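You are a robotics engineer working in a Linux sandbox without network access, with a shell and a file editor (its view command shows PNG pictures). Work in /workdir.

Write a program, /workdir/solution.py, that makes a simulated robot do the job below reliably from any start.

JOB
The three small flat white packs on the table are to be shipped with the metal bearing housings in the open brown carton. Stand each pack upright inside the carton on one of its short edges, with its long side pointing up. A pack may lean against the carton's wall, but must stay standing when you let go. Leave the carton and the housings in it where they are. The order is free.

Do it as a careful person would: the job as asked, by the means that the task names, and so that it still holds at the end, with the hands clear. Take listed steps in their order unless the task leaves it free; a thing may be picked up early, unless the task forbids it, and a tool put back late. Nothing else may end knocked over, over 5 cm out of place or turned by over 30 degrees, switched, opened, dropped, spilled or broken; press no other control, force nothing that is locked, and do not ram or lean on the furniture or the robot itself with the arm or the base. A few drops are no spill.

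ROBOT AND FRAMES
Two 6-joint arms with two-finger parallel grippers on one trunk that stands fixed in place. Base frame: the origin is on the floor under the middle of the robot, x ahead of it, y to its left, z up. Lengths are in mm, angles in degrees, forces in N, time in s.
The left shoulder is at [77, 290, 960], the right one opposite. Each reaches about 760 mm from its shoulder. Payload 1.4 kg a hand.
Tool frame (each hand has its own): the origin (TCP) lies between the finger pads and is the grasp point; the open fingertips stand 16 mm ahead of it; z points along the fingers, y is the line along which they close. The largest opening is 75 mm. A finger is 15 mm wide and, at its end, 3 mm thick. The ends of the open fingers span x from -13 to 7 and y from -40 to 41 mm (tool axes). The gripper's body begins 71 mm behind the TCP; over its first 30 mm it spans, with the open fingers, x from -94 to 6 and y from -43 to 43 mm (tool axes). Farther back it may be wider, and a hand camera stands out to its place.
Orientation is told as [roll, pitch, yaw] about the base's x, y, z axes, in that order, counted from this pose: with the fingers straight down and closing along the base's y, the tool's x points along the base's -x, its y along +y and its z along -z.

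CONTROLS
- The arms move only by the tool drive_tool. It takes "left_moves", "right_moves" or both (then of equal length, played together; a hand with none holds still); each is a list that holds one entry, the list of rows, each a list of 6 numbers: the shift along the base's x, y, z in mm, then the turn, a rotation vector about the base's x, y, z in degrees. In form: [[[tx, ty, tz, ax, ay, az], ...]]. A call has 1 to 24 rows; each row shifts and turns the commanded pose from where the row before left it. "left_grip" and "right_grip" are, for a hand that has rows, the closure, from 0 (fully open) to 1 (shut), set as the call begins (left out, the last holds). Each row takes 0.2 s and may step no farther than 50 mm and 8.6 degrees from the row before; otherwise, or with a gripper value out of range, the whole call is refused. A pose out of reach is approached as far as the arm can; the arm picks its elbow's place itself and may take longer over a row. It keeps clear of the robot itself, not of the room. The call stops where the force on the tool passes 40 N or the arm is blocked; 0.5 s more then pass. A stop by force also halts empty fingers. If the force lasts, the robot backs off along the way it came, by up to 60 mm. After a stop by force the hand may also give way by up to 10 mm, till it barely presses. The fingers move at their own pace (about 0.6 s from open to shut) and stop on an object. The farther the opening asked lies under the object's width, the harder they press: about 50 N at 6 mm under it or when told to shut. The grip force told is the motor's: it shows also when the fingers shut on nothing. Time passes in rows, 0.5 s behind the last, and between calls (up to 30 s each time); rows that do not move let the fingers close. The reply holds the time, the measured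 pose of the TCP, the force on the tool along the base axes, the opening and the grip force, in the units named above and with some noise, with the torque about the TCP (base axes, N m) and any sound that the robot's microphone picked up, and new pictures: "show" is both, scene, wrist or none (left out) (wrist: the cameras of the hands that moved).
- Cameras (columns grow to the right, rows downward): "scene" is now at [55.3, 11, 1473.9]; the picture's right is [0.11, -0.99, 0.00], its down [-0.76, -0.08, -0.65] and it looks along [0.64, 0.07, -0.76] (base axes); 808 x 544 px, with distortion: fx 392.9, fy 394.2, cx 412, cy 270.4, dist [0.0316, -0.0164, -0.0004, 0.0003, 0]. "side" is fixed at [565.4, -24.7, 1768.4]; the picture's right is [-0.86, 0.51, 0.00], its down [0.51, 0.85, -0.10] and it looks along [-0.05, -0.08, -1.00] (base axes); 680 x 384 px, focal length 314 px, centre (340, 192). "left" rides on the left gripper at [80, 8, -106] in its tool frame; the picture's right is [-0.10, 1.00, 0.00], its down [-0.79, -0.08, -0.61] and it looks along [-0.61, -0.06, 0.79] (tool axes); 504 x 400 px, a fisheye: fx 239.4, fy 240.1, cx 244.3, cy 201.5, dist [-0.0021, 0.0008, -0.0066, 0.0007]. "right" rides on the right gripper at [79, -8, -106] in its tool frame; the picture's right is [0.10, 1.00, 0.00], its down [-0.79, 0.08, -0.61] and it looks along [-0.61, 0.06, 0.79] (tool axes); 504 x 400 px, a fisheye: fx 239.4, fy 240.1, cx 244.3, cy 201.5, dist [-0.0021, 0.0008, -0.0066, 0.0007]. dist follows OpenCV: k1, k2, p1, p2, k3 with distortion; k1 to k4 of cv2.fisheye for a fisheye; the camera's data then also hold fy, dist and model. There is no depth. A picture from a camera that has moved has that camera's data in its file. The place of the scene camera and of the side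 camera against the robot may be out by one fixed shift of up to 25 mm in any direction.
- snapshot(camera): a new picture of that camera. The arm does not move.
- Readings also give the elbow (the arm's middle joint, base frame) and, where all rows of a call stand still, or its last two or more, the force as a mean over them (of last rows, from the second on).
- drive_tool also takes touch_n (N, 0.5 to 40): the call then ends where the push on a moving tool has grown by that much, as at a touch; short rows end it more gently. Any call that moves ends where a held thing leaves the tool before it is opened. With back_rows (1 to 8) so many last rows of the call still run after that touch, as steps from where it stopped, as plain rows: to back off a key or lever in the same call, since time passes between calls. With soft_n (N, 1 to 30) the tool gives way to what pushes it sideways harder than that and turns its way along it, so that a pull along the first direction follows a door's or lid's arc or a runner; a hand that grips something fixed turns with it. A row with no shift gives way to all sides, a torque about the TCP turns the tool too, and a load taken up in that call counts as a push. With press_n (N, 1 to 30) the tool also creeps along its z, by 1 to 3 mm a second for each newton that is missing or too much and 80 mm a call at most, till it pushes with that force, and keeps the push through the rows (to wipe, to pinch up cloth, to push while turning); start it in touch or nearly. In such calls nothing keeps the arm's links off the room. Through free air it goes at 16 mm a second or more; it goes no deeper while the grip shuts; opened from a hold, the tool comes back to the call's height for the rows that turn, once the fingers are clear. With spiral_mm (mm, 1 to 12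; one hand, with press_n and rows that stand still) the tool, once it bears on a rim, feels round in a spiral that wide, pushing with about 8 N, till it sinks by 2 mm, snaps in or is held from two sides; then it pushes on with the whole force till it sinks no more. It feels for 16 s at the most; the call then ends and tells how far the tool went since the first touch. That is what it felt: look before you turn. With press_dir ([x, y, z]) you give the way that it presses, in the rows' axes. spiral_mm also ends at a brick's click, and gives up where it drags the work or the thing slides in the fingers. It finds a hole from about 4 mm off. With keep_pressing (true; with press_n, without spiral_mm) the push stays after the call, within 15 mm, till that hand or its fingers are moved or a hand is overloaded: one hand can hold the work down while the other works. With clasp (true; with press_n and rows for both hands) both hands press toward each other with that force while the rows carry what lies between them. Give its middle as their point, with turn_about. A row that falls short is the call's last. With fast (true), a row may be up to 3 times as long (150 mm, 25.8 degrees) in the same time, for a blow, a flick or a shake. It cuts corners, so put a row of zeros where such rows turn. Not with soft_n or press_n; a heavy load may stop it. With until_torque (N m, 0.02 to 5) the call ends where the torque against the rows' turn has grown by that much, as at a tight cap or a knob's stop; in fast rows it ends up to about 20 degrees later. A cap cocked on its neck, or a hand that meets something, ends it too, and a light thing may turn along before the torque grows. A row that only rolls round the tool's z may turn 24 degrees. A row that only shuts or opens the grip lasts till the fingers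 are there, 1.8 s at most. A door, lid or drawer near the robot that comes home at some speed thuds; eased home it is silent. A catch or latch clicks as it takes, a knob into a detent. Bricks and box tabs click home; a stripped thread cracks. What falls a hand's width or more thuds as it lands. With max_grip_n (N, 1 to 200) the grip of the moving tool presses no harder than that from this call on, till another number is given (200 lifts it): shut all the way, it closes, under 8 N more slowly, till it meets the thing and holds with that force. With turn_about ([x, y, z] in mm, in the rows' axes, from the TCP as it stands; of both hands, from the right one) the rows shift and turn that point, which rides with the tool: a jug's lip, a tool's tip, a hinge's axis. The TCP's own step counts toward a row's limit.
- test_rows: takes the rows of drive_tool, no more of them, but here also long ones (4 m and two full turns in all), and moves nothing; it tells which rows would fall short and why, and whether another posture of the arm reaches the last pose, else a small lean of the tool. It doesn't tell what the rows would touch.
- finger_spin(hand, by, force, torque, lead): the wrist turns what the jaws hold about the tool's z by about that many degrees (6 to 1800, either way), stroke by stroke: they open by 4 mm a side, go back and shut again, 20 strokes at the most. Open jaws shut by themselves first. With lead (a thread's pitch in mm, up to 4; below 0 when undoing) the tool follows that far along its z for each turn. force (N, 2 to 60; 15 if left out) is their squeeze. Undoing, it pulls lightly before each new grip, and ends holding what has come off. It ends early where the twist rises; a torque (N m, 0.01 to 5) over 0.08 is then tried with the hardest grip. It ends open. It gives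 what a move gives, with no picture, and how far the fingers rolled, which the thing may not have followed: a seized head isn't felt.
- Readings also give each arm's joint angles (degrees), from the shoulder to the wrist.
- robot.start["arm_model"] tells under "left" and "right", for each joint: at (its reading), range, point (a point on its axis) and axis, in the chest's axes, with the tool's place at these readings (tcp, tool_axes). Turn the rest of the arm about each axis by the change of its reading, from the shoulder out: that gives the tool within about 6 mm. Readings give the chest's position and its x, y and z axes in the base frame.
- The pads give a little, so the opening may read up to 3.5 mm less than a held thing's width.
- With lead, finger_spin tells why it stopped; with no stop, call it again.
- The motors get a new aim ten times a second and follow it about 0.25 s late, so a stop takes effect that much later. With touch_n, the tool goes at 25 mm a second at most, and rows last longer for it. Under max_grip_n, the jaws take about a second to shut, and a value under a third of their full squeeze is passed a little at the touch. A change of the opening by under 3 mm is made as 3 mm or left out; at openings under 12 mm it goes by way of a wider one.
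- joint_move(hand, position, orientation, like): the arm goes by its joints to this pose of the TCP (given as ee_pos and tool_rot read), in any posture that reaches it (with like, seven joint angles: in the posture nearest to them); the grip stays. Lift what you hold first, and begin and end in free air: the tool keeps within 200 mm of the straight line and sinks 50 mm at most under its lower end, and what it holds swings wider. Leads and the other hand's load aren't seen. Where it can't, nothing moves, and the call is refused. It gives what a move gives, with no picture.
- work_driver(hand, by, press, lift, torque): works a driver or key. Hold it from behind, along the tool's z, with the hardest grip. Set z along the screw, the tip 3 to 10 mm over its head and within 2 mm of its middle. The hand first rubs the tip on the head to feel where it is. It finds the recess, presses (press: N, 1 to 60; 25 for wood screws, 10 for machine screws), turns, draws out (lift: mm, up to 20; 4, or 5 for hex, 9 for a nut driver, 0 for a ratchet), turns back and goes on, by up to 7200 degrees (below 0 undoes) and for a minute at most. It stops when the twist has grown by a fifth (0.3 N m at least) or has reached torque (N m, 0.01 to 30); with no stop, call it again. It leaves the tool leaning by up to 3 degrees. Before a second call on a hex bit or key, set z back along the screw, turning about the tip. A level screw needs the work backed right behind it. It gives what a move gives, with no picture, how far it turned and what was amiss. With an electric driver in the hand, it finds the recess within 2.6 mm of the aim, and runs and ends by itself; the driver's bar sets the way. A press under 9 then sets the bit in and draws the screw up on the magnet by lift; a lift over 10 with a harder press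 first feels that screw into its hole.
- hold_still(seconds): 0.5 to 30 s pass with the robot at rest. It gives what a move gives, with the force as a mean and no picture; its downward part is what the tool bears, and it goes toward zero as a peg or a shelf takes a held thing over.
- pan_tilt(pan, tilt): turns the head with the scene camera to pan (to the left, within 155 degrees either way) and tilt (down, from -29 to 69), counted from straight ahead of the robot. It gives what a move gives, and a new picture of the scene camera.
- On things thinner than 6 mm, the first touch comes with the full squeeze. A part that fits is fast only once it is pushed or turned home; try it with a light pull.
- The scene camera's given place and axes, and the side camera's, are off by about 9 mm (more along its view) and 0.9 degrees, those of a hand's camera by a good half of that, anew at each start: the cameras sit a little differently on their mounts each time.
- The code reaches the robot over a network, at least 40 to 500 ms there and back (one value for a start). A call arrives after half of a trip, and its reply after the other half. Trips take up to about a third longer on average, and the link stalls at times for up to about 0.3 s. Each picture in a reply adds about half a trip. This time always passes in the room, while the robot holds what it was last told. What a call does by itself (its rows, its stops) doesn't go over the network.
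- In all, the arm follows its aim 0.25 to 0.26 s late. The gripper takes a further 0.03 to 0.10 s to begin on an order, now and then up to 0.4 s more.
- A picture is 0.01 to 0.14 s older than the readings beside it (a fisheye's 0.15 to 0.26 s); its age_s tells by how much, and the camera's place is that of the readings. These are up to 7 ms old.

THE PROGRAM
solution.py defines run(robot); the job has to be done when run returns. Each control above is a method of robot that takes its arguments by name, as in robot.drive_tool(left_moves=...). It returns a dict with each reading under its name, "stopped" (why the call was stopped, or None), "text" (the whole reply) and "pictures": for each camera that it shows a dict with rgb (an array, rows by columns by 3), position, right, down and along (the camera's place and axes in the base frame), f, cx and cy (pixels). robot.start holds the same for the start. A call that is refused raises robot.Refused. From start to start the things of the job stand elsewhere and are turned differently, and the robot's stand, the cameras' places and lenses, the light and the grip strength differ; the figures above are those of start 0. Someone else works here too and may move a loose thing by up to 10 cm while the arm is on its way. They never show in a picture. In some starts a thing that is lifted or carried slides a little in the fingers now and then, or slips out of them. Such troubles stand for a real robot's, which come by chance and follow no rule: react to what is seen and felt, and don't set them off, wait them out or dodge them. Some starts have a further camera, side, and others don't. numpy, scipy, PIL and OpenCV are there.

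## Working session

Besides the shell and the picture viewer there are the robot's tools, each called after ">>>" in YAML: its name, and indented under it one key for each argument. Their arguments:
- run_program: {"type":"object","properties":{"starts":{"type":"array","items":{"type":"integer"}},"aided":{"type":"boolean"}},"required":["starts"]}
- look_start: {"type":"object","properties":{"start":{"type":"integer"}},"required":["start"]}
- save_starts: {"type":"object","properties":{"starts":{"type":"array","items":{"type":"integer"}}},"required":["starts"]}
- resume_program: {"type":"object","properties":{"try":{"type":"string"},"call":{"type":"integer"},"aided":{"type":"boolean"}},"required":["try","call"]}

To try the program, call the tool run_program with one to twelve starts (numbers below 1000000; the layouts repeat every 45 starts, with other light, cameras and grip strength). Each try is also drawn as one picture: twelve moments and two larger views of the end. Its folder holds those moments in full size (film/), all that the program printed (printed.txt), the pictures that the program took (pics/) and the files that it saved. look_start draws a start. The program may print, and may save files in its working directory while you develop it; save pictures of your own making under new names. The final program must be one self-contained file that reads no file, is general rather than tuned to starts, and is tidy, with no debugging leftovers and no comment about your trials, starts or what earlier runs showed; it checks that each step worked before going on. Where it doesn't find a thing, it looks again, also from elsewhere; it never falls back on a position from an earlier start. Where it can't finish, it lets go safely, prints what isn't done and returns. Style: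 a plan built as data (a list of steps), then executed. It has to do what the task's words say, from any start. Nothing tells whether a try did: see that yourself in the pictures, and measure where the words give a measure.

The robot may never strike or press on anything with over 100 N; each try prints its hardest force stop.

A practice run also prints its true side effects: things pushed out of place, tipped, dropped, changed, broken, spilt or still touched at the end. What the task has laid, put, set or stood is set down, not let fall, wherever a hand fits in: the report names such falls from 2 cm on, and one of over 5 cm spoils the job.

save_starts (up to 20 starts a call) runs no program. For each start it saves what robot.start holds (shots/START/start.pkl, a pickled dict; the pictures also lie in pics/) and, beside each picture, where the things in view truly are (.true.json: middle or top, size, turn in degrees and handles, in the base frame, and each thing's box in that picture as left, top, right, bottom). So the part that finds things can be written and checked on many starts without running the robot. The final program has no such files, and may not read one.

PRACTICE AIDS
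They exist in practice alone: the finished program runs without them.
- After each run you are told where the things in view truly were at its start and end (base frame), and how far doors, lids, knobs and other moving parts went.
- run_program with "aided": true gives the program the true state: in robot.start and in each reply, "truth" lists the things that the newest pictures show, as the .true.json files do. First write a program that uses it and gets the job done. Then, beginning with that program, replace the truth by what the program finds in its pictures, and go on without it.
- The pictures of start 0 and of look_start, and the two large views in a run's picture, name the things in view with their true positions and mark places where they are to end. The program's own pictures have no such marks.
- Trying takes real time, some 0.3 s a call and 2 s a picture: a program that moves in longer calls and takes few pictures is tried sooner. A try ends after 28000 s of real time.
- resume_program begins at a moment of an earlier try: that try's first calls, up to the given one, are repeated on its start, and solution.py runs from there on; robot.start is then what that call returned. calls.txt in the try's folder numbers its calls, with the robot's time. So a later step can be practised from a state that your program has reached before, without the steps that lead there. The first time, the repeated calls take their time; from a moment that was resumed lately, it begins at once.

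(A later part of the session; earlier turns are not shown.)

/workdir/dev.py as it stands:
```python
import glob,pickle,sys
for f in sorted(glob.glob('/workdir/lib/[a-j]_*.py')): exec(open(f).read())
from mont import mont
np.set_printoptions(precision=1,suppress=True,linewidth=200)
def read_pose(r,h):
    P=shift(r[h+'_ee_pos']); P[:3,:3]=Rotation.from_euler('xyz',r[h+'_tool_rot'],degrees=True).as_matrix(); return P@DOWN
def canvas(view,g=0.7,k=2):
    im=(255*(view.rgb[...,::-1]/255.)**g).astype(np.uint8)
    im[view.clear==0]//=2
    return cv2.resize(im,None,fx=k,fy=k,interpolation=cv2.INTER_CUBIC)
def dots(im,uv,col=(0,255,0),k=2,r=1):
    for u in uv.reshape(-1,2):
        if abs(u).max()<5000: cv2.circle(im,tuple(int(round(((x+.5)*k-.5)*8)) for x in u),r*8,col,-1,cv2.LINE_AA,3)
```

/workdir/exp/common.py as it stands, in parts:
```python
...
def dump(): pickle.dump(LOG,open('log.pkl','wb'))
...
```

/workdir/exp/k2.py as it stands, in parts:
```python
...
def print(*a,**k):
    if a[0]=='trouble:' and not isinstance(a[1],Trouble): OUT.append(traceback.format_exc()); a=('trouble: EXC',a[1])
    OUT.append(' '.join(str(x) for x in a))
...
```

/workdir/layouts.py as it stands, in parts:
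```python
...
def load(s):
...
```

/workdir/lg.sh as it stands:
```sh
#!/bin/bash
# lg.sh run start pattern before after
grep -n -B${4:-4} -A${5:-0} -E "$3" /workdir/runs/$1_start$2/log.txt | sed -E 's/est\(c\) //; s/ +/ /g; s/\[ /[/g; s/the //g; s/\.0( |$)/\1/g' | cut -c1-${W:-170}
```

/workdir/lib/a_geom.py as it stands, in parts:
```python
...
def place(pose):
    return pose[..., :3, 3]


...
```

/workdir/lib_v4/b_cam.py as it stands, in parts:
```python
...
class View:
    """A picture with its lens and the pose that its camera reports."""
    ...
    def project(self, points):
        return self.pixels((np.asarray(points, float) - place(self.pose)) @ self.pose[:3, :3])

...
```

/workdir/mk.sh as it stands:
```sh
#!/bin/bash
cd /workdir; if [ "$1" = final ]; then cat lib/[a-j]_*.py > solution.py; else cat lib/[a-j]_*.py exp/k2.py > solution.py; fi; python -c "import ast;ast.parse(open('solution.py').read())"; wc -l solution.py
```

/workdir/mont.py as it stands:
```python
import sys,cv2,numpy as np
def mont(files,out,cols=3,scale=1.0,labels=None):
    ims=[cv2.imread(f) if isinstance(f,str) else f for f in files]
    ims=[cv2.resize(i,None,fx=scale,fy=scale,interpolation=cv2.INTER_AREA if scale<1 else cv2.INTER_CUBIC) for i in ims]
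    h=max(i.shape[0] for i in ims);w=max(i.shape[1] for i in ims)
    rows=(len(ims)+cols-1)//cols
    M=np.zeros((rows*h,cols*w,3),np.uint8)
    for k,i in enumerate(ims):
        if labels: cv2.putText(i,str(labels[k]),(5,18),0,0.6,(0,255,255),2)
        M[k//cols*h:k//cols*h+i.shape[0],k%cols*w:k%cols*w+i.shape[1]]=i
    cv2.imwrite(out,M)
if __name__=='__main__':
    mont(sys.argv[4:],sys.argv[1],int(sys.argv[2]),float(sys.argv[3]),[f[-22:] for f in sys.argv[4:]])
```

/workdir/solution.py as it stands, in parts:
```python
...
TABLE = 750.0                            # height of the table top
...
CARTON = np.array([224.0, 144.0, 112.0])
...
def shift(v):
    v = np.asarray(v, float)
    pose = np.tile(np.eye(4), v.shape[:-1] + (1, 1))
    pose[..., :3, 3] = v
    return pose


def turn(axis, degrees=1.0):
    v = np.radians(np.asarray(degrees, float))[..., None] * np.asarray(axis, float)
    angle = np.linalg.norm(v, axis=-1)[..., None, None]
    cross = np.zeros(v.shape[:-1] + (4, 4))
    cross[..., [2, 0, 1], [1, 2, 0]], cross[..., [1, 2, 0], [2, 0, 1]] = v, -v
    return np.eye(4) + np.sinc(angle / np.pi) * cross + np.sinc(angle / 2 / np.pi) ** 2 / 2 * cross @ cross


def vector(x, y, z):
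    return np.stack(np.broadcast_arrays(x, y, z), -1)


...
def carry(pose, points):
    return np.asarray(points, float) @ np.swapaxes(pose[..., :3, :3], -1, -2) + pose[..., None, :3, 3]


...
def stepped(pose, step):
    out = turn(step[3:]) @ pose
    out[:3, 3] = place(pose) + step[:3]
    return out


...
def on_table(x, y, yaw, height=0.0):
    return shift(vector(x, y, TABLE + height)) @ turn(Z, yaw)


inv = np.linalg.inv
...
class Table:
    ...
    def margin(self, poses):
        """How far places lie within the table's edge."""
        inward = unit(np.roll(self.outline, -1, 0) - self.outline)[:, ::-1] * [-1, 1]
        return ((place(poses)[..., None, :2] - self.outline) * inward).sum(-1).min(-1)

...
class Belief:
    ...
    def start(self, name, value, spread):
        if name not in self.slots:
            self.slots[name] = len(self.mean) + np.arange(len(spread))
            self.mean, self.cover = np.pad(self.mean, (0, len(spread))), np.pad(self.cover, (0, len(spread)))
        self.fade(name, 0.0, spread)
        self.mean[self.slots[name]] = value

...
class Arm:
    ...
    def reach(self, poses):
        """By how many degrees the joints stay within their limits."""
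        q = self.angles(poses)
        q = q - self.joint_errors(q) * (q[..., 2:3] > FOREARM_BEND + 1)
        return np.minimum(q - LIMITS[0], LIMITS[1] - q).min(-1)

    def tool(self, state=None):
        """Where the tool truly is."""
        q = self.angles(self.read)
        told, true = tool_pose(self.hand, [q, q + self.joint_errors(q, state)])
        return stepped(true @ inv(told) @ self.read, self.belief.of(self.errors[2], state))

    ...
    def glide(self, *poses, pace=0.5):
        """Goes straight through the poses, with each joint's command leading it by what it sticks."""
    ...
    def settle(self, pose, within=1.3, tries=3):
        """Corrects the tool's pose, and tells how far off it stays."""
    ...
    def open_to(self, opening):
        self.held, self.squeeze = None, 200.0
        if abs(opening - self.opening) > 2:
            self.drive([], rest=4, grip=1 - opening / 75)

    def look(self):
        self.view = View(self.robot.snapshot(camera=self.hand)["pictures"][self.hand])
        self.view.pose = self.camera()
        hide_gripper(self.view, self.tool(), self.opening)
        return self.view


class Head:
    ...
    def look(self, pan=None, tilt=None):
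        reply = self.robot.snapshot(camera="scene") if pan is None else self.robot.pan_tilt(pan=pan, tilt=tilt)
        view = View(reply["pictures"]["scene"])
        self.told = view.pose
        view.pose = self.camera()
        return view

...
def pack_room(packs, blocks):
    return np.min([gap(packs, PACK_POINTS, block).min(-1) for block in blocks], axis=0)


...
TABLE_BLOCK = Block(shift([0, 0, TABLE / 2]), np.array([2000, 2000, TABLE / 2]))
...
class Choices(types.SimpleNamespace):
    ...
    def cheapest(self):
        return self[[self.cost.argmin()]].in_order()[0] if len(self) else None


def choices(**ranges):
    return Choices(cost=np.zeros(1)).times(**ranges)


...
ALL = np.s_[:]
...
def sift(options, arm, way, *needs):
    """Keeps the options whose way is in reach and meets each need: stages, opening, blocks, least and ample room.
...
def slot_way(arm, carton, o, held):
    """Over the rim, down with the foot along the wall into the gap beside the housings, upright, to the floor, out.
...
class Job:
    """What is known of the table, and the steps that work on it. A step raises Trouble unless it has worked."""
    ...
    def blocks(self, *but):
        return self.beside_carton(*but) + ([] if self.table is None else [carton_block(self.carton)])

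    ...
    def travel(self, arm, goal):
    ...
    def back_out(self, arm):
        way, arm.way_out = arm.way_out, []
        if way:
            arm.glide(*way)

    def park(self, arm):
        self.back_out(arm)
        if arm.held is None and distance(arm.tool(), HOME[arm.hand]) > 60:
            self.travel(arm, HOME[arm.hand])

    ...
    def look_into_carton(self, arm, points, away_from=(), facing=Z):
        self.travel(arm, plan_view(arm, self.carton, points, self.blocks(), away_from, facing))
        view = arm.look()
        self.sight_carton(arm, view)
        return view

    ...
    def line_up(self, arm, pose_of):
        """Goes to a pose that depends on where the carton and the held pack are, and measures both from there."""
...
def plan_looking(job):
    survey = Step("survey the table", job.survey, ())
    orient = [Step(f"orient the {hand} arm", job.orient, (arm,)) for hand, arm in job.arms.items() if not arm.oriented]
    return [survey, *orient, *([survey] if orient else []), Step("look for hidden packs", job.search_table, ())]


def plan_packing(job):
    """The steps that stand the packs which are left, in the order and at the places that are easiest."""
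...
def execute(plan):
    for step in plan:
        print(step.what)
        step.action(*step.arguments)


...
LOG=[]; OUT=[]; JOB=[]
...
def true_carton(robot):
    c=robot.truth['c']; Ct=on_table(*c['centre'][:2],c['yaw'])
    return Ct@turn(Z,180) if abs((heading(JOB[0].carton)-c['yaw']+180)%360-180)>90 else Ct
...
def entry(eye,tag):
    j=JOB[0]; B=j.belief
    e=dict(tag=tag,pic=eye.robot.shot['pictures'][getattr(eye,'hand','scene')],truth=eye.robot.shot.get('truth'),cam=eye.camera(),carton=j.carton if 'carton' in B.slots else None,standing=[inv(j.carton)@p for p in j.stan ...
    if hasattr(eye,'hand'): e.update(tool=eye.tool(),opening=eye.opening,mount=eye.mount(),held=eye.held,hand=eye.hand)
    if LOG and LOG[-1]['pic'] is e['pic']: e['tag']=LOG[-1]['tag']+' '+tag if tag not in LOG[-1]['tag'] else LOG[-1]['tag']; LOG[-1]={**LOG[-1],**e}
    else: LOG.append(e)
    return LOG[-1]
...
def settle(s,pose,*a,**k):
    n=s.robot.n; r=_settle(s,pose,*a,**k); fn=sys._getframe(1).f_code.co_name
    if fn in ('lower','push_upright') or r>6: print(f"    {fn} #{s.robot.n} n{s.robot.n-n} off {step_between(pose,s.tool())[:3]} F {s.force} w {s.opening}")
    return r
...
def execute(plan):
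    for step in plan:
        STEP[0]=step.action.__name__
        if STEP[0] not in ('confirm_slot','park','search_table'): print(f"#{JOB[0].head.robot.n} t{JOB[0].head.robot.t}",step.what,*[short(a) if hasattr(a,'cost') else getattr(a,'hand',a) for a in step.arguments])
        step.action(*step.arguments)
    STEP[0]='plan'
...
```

View /workdir/v/a.png

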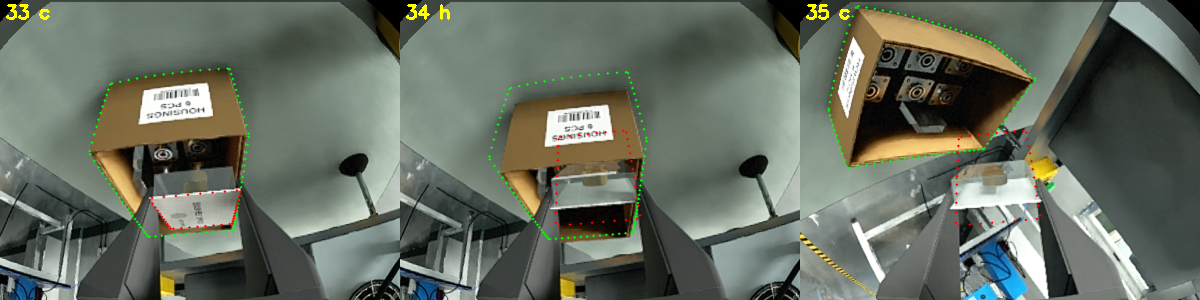

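```bash
cd /workdir && W=140 ./lg.sh 031 101 "trouble: (no pack|the pack slip|the right hand cannot)" 7 2 | head -60; echo; W=140 ./lg.sh 031 101 "does not see" 3 0 | head -12
```

```text
32-#68 t117.7 check that pack stands cost=4 wall=1 along=-24 tip=-18 lean=6 rest=3 drop=0 arch=0 slope=1 inward=28 hand=right out=4 found=1 
33- [14] carton 0.87 [567.4 -21.7 19.7]
34- standing 0.71 0 [24. -57. 38.] true-est [-56.6 -0.3 -10. ] tilt 90
35- [15] carton 0.82 [567.4 -21.7 19.7]
36- standing 0.60 0 [24. -57. 38.] true-est [-56.6 -0.3 -10. ] tilt 90
37- [16] carton 0.88 [567.4 -21.6 19.7]
38- standing 0.75 0 [24. -57. 38.] true-est [-56.6 -0.3 -10. ] tilt 90
39:trouble: no pack is seen standing where it was put
40-#76 t131.3 survey table
41- [17] carton 0.87 [567.4 -21.6 19.7]
--
48- [22] pack 1.00 [635. -199.1 88. ] [5.1 -186.7 8. ] true-est [-1. -1. 0.] tilt 0
49- [23] pack 0.98 [580. -160.6 86.4] [-34.3 -132.4 8. ] true-est [-0.4 -4. 0. ] tilt 0
50-#105 t197.3 grip pack with right hand right 0
51- [24] pack 0.98 [580.7 -169. 85.6] [-36.3 -140.4 8. ] true-est [1.6 4.1 0. ] tilt 0
52- [25] pack 1.00 [581. -169.8 85.6] [-36.2 -141. 8. ] true-est [1.5 4.6 0. ] tilt 0
53- [26] pack 0.97 [580.5 -168.1 85.5] [-36. -139. 8.] true-est [1.3 2.6 0. ] tilt 0
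54- TEXT 119 stopped in row 3 (right hand): held thing left tool; commanded pose is now measured one [580.9, -194.8, 798.5] [0.1, -45.0, 85.
55:trouble: pack slipped out of fingers
56-#120 t222.8 survey table
57- [27] carton 0.82 [569.5 -27.1 18.9]
--
69- [36] carton 0.84 [570. -28. 18.7] swing -10 pinch [-31.3 0. 3. ] [-140.2 -26.1 153.4] true-est [0. 0.5 0.6] tilt 85 (was -13; 0.81)
70-#166 t309.2 stand pack in carton right cost=2.5 wall=1 along=42 tip=-6 lean=6 rest=3 drop=9 arch=10 slope=0 inward=28 hand=right
71- [37] carton 0.94 [569.6 -28.7 18.7] swing -14 pinch [-29.3 0. 3. ] [-51.4 -23.5 167.3] true-est [-1.6 3.4 -1.3] tilt 98 (was -10; 0.92)
72- lower #171 n3 off [2. -0.4 2.4] F [0.9 1.1 -1.4] w 49.8
73- lower #175 n3 off [0.6 1.7 3.6] F [2.5 2.4 5.4] w 49.8
74- [38] carton 1.00 [569.5 -28.5 18.7] swing -14 pinch [-29.3 0. 3. ] [-45.8 -48.8 93.7] true-est [-1.7 3.3 -2.7] tilt 97
75- lower #179 n2 off [6. 3.3 15.3] F [0.9 2.5 6.8] w 51.2
76:trouble: right hand cannot get pack down to carton's floor
77-#179 t330 survey table
78- TEXT 181 heard: thud | stopped in row 9 (right hand): held thing left tool; commanded pose is now measured one [514.9, -7.3, 991.1] [-47
79:trouble: pack slipped out of fingers
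80-#182 t336.8 survey table
81- [39] carton 0.88 [571.1 -29.2 18.6]
--
90-#219 t417.8 grip pack with left hand left 0
91- [46] pack 1.00 [561.7 138.9 87.3] [46.1 161.3 8. ] true-est [2.2 -5.4 0. ] tilt 0
92- [47] pack 1.00 [558.9 138.7 87.5] [44.1 161.3 8. ] true-est [4.1 -5.4 0. ] tilt 0
93- [48] pack 0.96 [558.5 138. 87.5] [43.8 160.4 8. ] true-est [4.4 -4.5 0. ] tilt 0
94-#238 t444.4 turn pack upright left -19
95- plan_pivot cost=4.9 wall=3 along=-72 tip=0 tilt=0 extra=0
96- TEXT 239 stopped in row 11 (left hand): held thing left tool; commanded pose is now measured one [465.1, 51.9, 951.9] [0.2, -23.7, -69.1
97:trouble: pack slipped out of fingers
98-#240 t448.9 survey table
99- [49] carton 0.81 [568.5 -28.3 18.6]

104-#259 t489.4 grip pack with left hand left 0
105- [54] pack 0.62 [476.5 83.3 107. ] [-51.4 135.2 8. ]
106- [55] pack 0.00 [476.5 83.3 107. ] [-51.4 135.2 8. ]
107:trouble: left hand does not see pack where it was
--
114-#288 t549.7 grip pack with left hand left 0
115- [61] pack 0.62 [478.3 76.2 107.1] [-52. 128.2 8. ]
116- [62] pack 0.00 [472.6 87.3 109.8] [-53.9 140.5 8. ]
117:trouble: left hand does not see pack where it was
--
127- [69] pack 0.62 [412.7 35.8 106.4] [-126.9 110.6 8. ] true-est [14.2 0.6 0. ] tilt 180
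128-#328 t640.5 grip pack with left hand left 0
```

View /workdir/runs/031_start101/film.png

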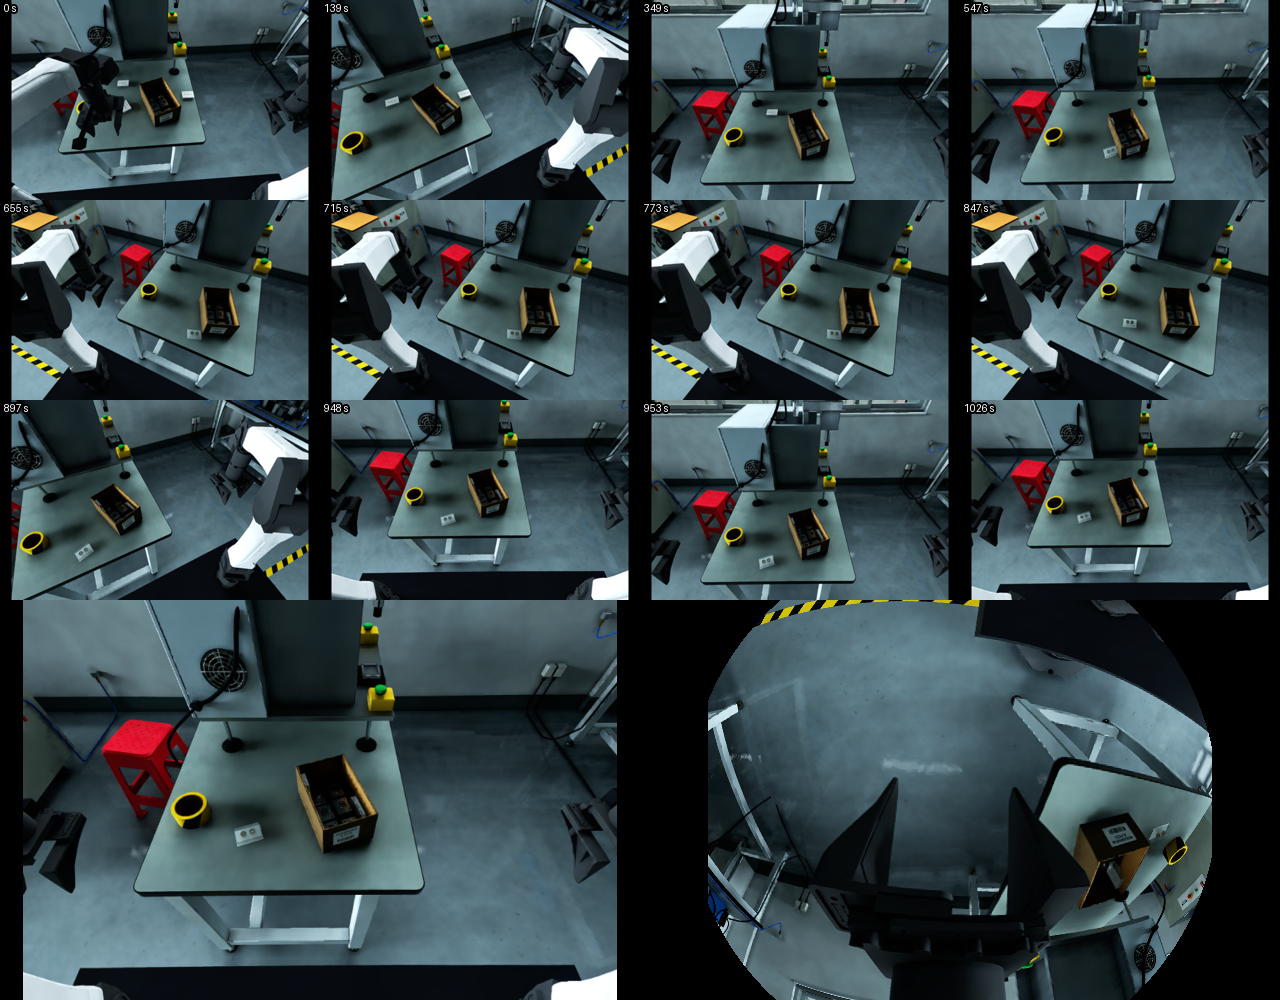

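```bash
cd /workdir && sed -n 21,32p runs/031_start101/log.txt | sed -E 's/est\(c\) //; s/ +/ /g; s/\[ /[/g; s/the //g; s/\.0( |$)/\1/g' | cut -c1-150; echo ---103; W=140 ./lg.sh 031 103 "trouble: (no pack|the left hand is held)" 8 1 | head -24;  W=140 ./lg.sh 031 103 "does not see" 3 0 | head -9; echo ---112;  W=130 ./lg.sh 031 112 "trouble" 2 0 | head -44 | grep -v '^--'; echo ---128;  W=130 ./lg.sh 031 128 "trouble" 3 0 | head -34 | grep -v '^--'
```

```text
 [10] carton 0.81 [567.8 -21.9 19.9] swing 41.9 pinch [-22.9 0. 4.1] [-120.4 -21.8 172. ] true-est [1.2 1.3 -3. ] tilt 36 (was 42; )
 [11] carton 0.84 [567.7 -21.6 19.8] swing -16 pinch [-32. 0. 3.5] [-142.6 -25.7 161.3] true-est [-0.5 1.2 2.7] tilt 87 (was -13; 0.81)
#48 t85 stand pack in carton right cost=4 wall=1 along=-24 tip=-18 lean=6 rest=3 drop=0 arch=0 slope=1 inward=28 hand=right
 [12] carton 0.97 [567.2 -22.6 19.8] swing -14 pinch [-34.7 0. 3. ] [-28. -21.2 161.6] true-est [-2.6 1.5 2.4] tilt 97 (was -16; 0.93)
 lower #52 n2 off [-0. -2.1 -0.8] F [-1.1 -0.1 -2.2] w 49.4
 lower #53 n0 off [-1.2 -0.2 0.6] F [-0.8 0.6 2.2] w 49.4
 [13] carton 0.96 [567.2 -22.3 19.8] swing -14 pinch [-34.7 0. 3. ] [-5.1 -48.1 93.8] true-est [-2.5 0.8 3.2] tilt 97
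 lower #57 n2 off [-1.3 1.7 -1.4] F [-6. -1.9 -1.1] w 49.4
 lower #60 n2 off [-0.5 -0.4 2.9] F [-8.4 -4.3 -1.7] w 49.6
 lower #63 n2 off [1. 0.7 1.1] F [1.2 0.1 -1.6] w 49.6
 lower #65 n1 off [1.4 1.4 2.3] F [5.1 2.5 3.2] w 49.6
#68 t117.7 check that pack stands cost=4 wall=1 along=-24 tip=-18 lean=6 rest=3 drop=0 arch=0 slope=1 inward=28 hand=right out=4 found=1 checked=0
---103
40-#95 t164.8 turn pack upright left -17
41- plan_pivot cost=8.2 wall=1 along=48 tip=-12 tilt=8 extra=0
42- [18] carton 0.87 [634. 5.3 -90.3] swing 58.1 pinch [-23.4 0. 3.5] [-65.3 -77.8 179.8] true-est [0.1 6. -2.8] tilt 20 (was 58; )
43- [19] carton 0.87 [634.4 4.9 -90.4] swing -18 pinch [-32.7 0. 3. ] [-57.1 -102.2 155.2] true-est [0.3 0.1 0.8] tilt 87 (was -21; 1.00)
44-#106 t183.5 stand pack in carton left cost=29.4 wall=0 along=24 tip=24 lean=10 rest=7 drop=26 arch=10 slope=0 inward=28 hand=left
45- [20] carton 0.95 [634.4 5.2 -90.4] swing -18 pinch [-32. 0. 3.] [-65.5 -1.7 169.3] true-est [-1.5 -1.1 0.7] tilt 96 (was -18; 0.98)
46- lower #111 n2 off [-0.7 0.1 1.2] F [7.3 -4.4 0.3] w 49.8
47- lower #115 n3 off [-3.6 -0.6 -7.9] F [3.1 -1.3 -1.5] w 49.8
48:trouble: left hand is held up on its way into carton
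49-#115 t200.7 survey table
--
90- lower #225 n1 off [-0.1 0.1 -2.9] F [0.2 -0.9 -1.3] w 49.8
91-#228 t392.1 check that pack stands cost=31.3 wall=1 along=-30 tip=12 lean=24 rest=16 drop=26 arch=10 slope=1 inward=28 hand=right out=4 f
92- [38] carton 1.00 [635.7 -0.9 -90.5]
93- standing 0.77 0 [30. -57. 38.] true-est [-0. -1.1 0. ] tilt 90
94- [39] carton 0.99 [635.6 -1.1 -90.5]
95- standing 0.78 0 [30. -57. 38.] true-est [-0. -1.1 0. ] tilt 90
96- [40] carton 1.00 [635.2 -1.7 -90.5]
97- standing 0.78 0 [30. -57. 38.] true-est [-0. -1.1 0. ] tilt 90
98:trouble: no pack is seen standing where it was put
99-#237 t405.4 survey table
--
265- standing 0.88 [0.7 2.7] [-36.7 -57. 38. ] true-est [2.7 0.2 0. ] tilt 90
266-#475 t1080.8 check that pack stands cost=31.3 wall=1 along=-30 tip=12 lean=24 rest=16 drop=26 arch=10 slope=1 inward=28 hand=right out=4
108-#243 t419.1 draw pack nearer left 0
109- plan_drag cost=11 move=[103.9 -60. 0. ] arm=left press=(cost=1.2 aside=0 tilt=19 roll=-15 spot=0.0)
110- [46] pack 0.00 [303.1 -63.4 171.9] [61.8 -339.4 8. ] true-est [-31.9 281.4 30. ] tilt 90
111:trouble: left hand does not see pack where it was
--
121-#262 t473.4 draw pack nearer left 0
122- plan_drag cost=11 move=[103.9 -60. 0. ] arm=left press=(cost=1.6 aside=0 tilt=16 roll=60 spot=0.0)
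123- [52] pack 0.00 [280.5 -26.2 171.6] [24.1 -362.4 8. ] true-est [5.9 304.3 30. ] tilt 90
124:trouble: left hand does not see pack where it was
---112
21- plan_pivot cost=1.1 wall=0 along=0 tip=0 tilt=-16 extra=0
22- TEXT 42 stopped in row 7 (left hand): held thing left tool; commanded pose is now measured one [508.7, 295.5, 918.5] [-0.3, -3
23:trouble: pack slipped out of fingers
27- [11] pack 0.83 [589.5 365.1 88.9] [-318.2 202. 8. ] true-est [-10.3 -11.4 0. ] tilt 180
28- [12] pack 0.00 [573.3 356.1 91.6] [-309.9 185.4 8. ] true-est [-18.6 5.1 0. ] tilt 180
29:trouble: left hand does not see pack where it was
36-#67 t166.5 grip pack with right hand right 2
37- [18] pack 0.00 [215.6 288.9 94.9] [-260.8 -180.8 8. ] true-est [12.4 257.5 0. ] tilt 0
38:trouble: right hand does not see pack where it was
45-#86 t234.8 grip pack with left hand left 2
46- [24] pack 0.00 [249.6 480.6 93.6] [-453. -147.7 8. ] true-est [204.5 224.4 0. ] tilt 0
47:trouble: left hand does not see pack where it was
60- [33] carton 0.92 [399. 27.6 -90. ] swing 61.6 pinch [-23.3 0. 2.7] [-116.3 0.4 180.3] true-est [-1.8 -1.3 -3.3] tilt 15 (was 6
61- TEXT 124 stopped in row 7 (left hand): held thing left tool; commanded pose is now measured one [378.0, 237.2, 865.9] [-4.4, -
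62:trouble: pack slipped out of fingers
69-#143 t405.6 grip pack with right hand right 2
70- [39] pack 0.00 [262.2 291.5 86.4] [-264.2 -137. 8. ] true-est [55.7 127.2 0. ] tilt 0
71:trouble: right hand does not see pack where it was
90- [52] carton 0.85 [398.9 27.6 -90.1] swing -6 pinch [-30.7 0. 3. ] [-139.2 -2.8 164.4] true-est [-8. 0.9 -0.4] tilt 82 (was -6;
91- [53] carton 0.90 [398.9 27.7 -90.1] swing -6 pinch [-30.7 0. 3. ] [-136.7 -2.3 166.9] true-est [-6.5 0.3 0.1] tilt 81 (was -13
92:trouble: left hand cannot turn pack between its pads
115- [63] pack 0.59 [593.5 354.2 85.4] [-329.1 194. 8. ] true-est [0.5 -3.4 0. ] tilt 180
116- grip #256 n3 off [-3.1 -6.5 13.9] F [-5.2 -3.7 8.7] w 65.9
117:trouble: left hand does not get down to pack
139- [76] carton 1.00 [402.8 27.8 -90. ] swing -9 pinch [-40. 0. 3.5] [58.8 -34.1 146.5] true-est [1. -1. 0.5] tilt 95 (was -8; 0.
140- TEXT 325 heard: thud | stopped in row 5 (right hand): held thing left tool; commanded pose is now measured one [406.7, -3.4, 
141:trouble: pack slipped out of fingers
151- drag #355 n3 off [1.9 -0.4 12.2] F [-2.7 0. 6.1] w 0
152- [83] pack 0.00 [506.9 371.3 84.2] [-344. 103.1 8. ] true-est [3.4 0.9 0. ] tilt 180
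153:trouble: left hand does not see pack where it was
162- [90] pack 0.64 [507.8 364. 88.6] [-337.2 104.3 8. ] true-est [-3.4 -0.4 0. ] tilt 180
163- [91] pack 0.00 [507.8 364. 88.6] [-337.2 104.3 8. ] true-est [-3.4 -0.4 0. ] tilt 180
164:trouble: left hand does not see pack where it was
---128
20-#40 t69.2 turn pack upright left -11
21- plan_pivot cost=2.6 wall=3 along=0 tip=12 tilt=8 extra=0
22- TEXT 41 stopped in row 5 (left hand): held thing left tool; commanded pose is now measured one [528.4, 200.5, 918.9] [0.6, -41
23:trouble: pack slipped out of fingers
25- [11] carton 0.87 [560.9 -12.4 30.2]
26-#44 t75.2 grip pack with left hand left 2
27- [12] pack 0.00 [566.1 204.9 81.6] [113.7 185.2 8. ]
28:trouble: left hand does not see pack where it was
64-#151 t275.9 grip pack with right hand right 2
65- [30] pack 0.71 [422.3 211.2 79.6] [-8.4 271.1 8. ]
66- [31] pack 0.00 [426.4 199.7 79.6] [-10.4 259. 8. ]
67:trouble: right hand does not see pack where it was
73- [36] carton 0.82 [561.7 -24.4 28.5]
74-#178 t325.3 grip pack with left hand left 1
75- [37] pack 0.00 [432.1 227.3 78.9] [6.1 283. 8. ]
76:trouble: left hand does not see pack where it was
85- [44] pack 0.56 [428.1 210.7 78.8] [-6.1 272. 8. ]
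86- [45] pack 0.78 [426.8 212.5 78.6] [-6. 274.2 8. ]
87- grip #212 n3 off [2.6 -0.7 10.4] F [-2.4 -5.7 7.1] w 65.6
88:trouble: right hand does not get down to pack
102- [54] pack 0.63 [375.5 283.5 77.5] [-16.8 362.4 8. ] true-est [6.1 -3.6 0. ] tilt 180
103- [55] pack 0.56 [374.5 284.1 78.2] [-17.3 363.6 8. ] true-est [6.5 -4.8 0. ] tilt 180
104- grip #262 n3 off [4.5 4.8 12.9] F [-0.8 -5.3 8.5] w 66
105:trouble: right hand does not get down to pack
109- [57] pack 0.64 [383.4 273.2 77.6] [-13.5 349.2 8. ] true-est [2.8 9.6 0. ] tilt 180
110- [58] pack 0.69 [383.3 268.5 78.1] [-15.1 344.6 8. ] true-est [4.3 14.1 0. ] tilt 180
111- [59] pack 0.00 [383.3 268.5 78.1] [-15.1 344.6 8. ] true-est [4.3 14.1 0. ] tilt 180
112:trouble: left hand does not see pack where it was
```

```bash
cd /workdir && cat > t53.py <<'E'
from dev import *
ims=[];lab=[]
for run,idx in (('031_start112',(11,12)),('031_start128',(44,45,54)),('031_start101',(14,15,16)),('031_start96',(48,52)),('031_start103',(38,39))):
    L=pickle.load(open('runs/'+run+'/log.pkl','rb'))
    for i in idx:
        l=L[i]; v=View(l['pic']); v.pose=l['cam']
        c=place(l['pack']) if l['tag']=='p' else place(l['carton'])+[0,0,40]
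        ps=[t for t in l['truth'] if t['name']=='blister pack']
        if l['tag']!='p':
            t=max([t for t in ps if np.linalg.norm(np.array(t['centre'])-c)<130],key=lambda t:abs(t['centre'][2]-788)); b=t['box']; u=np.array([b[0]+b[2],b[1]+b[3]])/2; print(t)
        else: u=v.project(c)
        r=75; im=cv2.getRectSubPix((255*(v.rgb[...,::-1]/255.)**0.6).astype(np.uint8),(2*r,2*r),tuple(map(float,u)))
        ims.append(cv2.resize(im,None,fx=2,fy=2,interpolation=cv2.INTER_CUBIC)); lab.append(run[-3:]+' '+str(i))
mont(ims,'v/a.png',4,1,lab)
E
python t53.py | cut -c1-250 | head -4
```

```text
Traceback (most recent call last):
  File "/workdir/t53.py", line 10, in <module>
    t=max([t for t in ps if np.linalg.norm(np.array(t['centre'])-c)<130],key=lambda t:abs(t['centre'][2]-788)); b=t['box']; u=np.array([b[0]+b[2],b[1]+b[3]])/2; print(t)
                                                                                                                  ~^^^^^^^
KeyError: 'box'
```

View /workdir/v/a.png

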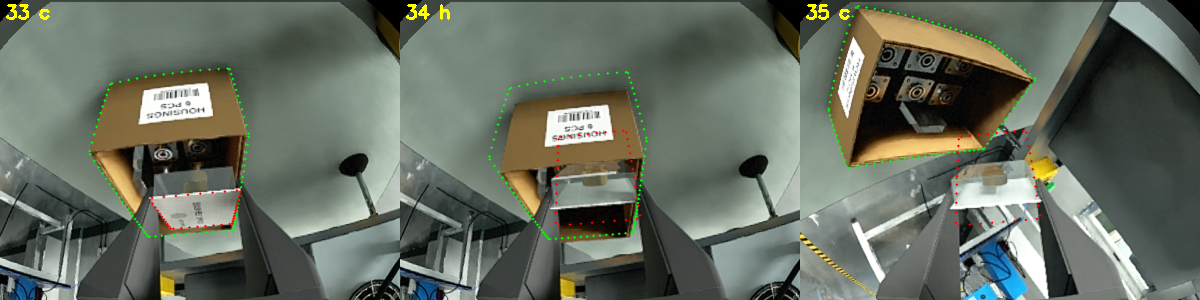

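```bash
cd /workdir && sed -i "s/b=t\['box'\]; u=np.array(\[b\[0\]+b\[2\],b\[1\]+b\[3\]\])\/2;/u=v.project(t['centre']);/" t53.py && python t53.py | cut -c1-300 | awk 'NR==1||NR==4'
```

```text
{'name': 'blister pack', 'centre': [557.0, -86.0, 778.0], 'size': [70.0, 50.0, 16.0], 'yaw': 22.0, 'tilt': 90, 'foot_top_z': [753.0, 803.0]}
{'name': 'blister pack', 'centre': [686.0, -29.0, 785.0], 'size': [70.0, 50.0, 16.0], 'yaw': -88.0, 'tilt': 158, 'foot_top_z': [763.0, 807.0]}
```

View /workdir/v/a.png

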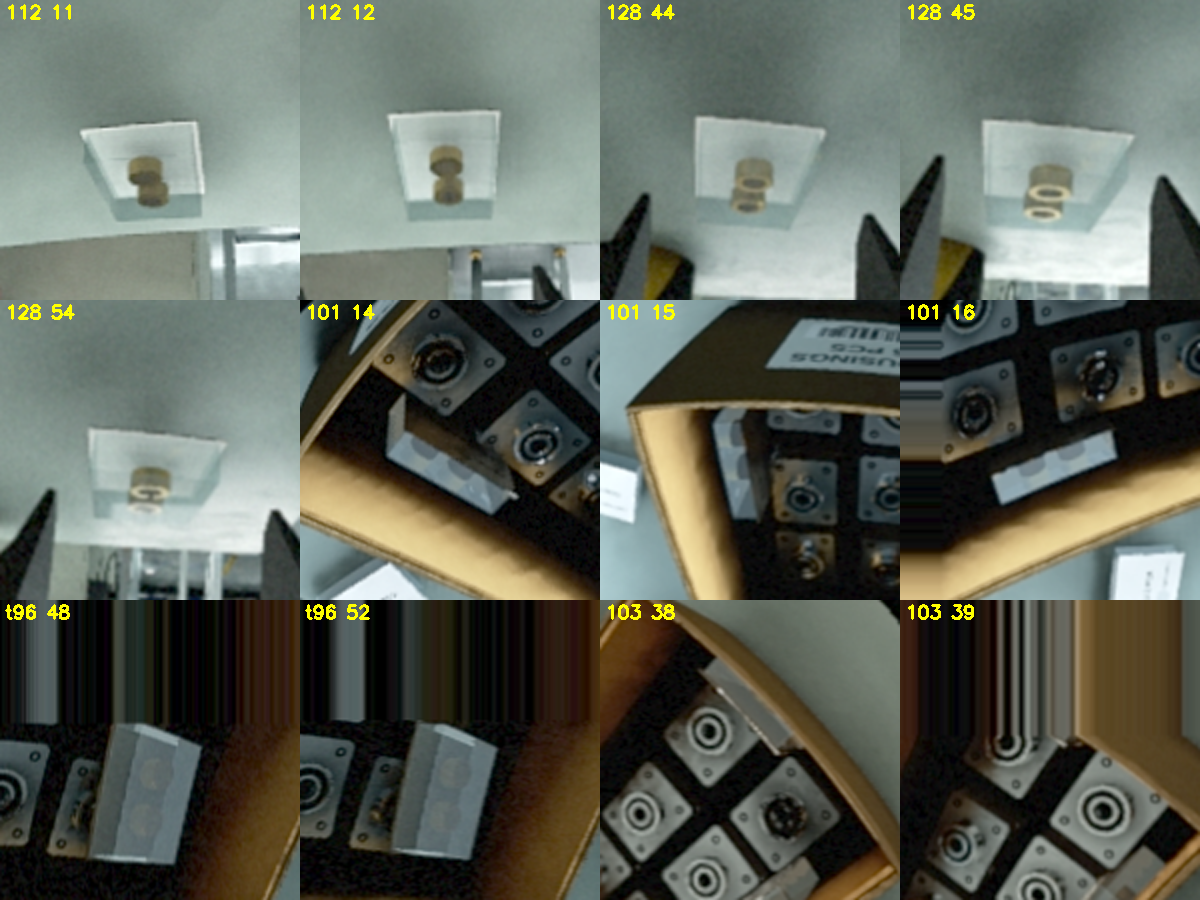

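```bash
cd /workdir && cat > exp/drop2.py <<'E'

def misplace(job,arm,slot,mode,rng):
    """practice only: lets a pack go where it should not be"""
    if mode in ('edge','stand'):
        o=choices(x=np.arange(300,650,30),y=np.arange(-500,501,30),yaw=np.arange(0,360,20))
        tip=52 if mode=='edge' else 0
        def packs(o): return on_table(o.x,o.y,o.yaw,3+(25*np.sin(np.radians(tip))+35*np.cos(np.radians(tip))))@turn(X,tip)@turn(Y,90)
        o=o[job.table.margin(packs(o))>80]; o=o[pack_room(packs(o),job.blocks())>40]; o.cost=o.cost+3*rng.random(len(o))
        T=packs(o)@inv(arm.held); o=sift(o,arm,[shift(40*Z)@T,T],(ALL,62,job.blocks()+[TABLE_BLOCK],8,12)).cheapest()
        T=packs(o)@inv(arm.held); job.travel(arm,shift(40*Z)@T); arm.glide(T,pace=0.3); arm.settle(T); arm.way_out=[shift(20*Z)@T@shift(-50*Z)]
    else:
        job.line_up(arm,lambda:slot_way(arm,job.carton,slot,arm.held)[0]); way=slot_way(arm,job.carton,slot,arm.held)
        if mode=='over':
            T=shift(rng.uniform(0,0.8)*(place(job.carton)-place(way[0]))*[1,1,0]+[0,0,rng.uniform(0,15)])@way[0]
            T=stepped(T,np.r_[0,0,0,rng.normal(0,10,3)]); arm.glide(T if arm.reach(T)>2 else way[0])
        else:
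            k=int(rng.integers(0,4)); arm.glide(*way[:k+1],pace=0.4); arm.way_out=way[k::-1]
    P=arm.tool()@arm.held; print('Q drop',mode,place(inv(job.carton)@P)); arm.open_to(60); job.back_out(arm); return P
def _run(robot):
    job=Job(robot); execute(plan_looking(job)); rng=np.random.default_rng(int(abs(robot.start['left_ee_pos'][0]*10+robot.start['left_contact_force'][0]*1000))); D=[]
    try:
      plan=plan_packing(job); groups=[]
      for st in plan:
          if st.action==job.confirm_slot: groups.append([])
          elif st.action!=job.check: groups[-1].append(st)
      for g,mode in zip(groups,('slot','over',rng.choice(['edge','edge','stand','over']))):
        try:
            execute(g[:-1]); arm,slot=g[-1].arguments; P=misplace(job,arm,slot,mode,rng)
        except Trouble as e:
            print('Q trouble',e); arm=g[-1].arguments[0]; job.back_out(arm)
            if arm.held is not None: break
            P=arm.tool()
        arm.open_to(75); arm.look(); inside=(abs(place(inv(job.carton)@P)[:2])<CARTON[:2]/2).all()
        pts=carry(job.carton,vector(*np.mgrid[-95:96:19,-55:56:22].reshape(2,-1),30)) if inside else place(P)*[1,1,0]+vector(*np.mgrid[-50:51:25,-50:51:25].reshape(2,-1),TABLE+16)
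        tried=[]; V=[]
        for i in range(3):
            v=job.look_into_carton(arm,pts,tried); tried.append(arm.tool()); V.append(dict(entry(arm,'d'),housings=job.housings,drop=P,true_carton=true_carton(robot)))
        job.park(arm); job.head.look(); V.append(dict(entry(job.head,'d'))); D.append(V)
        ps={tuple(t['centre']):t for v in V for t in v['truth'] if t['name']=='blister pack'}
        t=min(ps.values(),key=lambda t:np.linalg.norm(np.array(t['centre'])[:2]-place(P)[:2])); print('Q   lands',place(inv(true_carton(robot))@shift(t['centre'])).round(),t['tilt'])
    finally: pickle.dump(D,open('drops.pkl','wb')); LOG[:]=LOG[-1:]
E
./mk.sh && cat exp/drop2.py >> solution.py; df -h /workdir | tail -1; du -sh runs
```

```text
1897 solution.py
/dev/vda        252G  3.9G   78G   5% /
2.2G	runs
```

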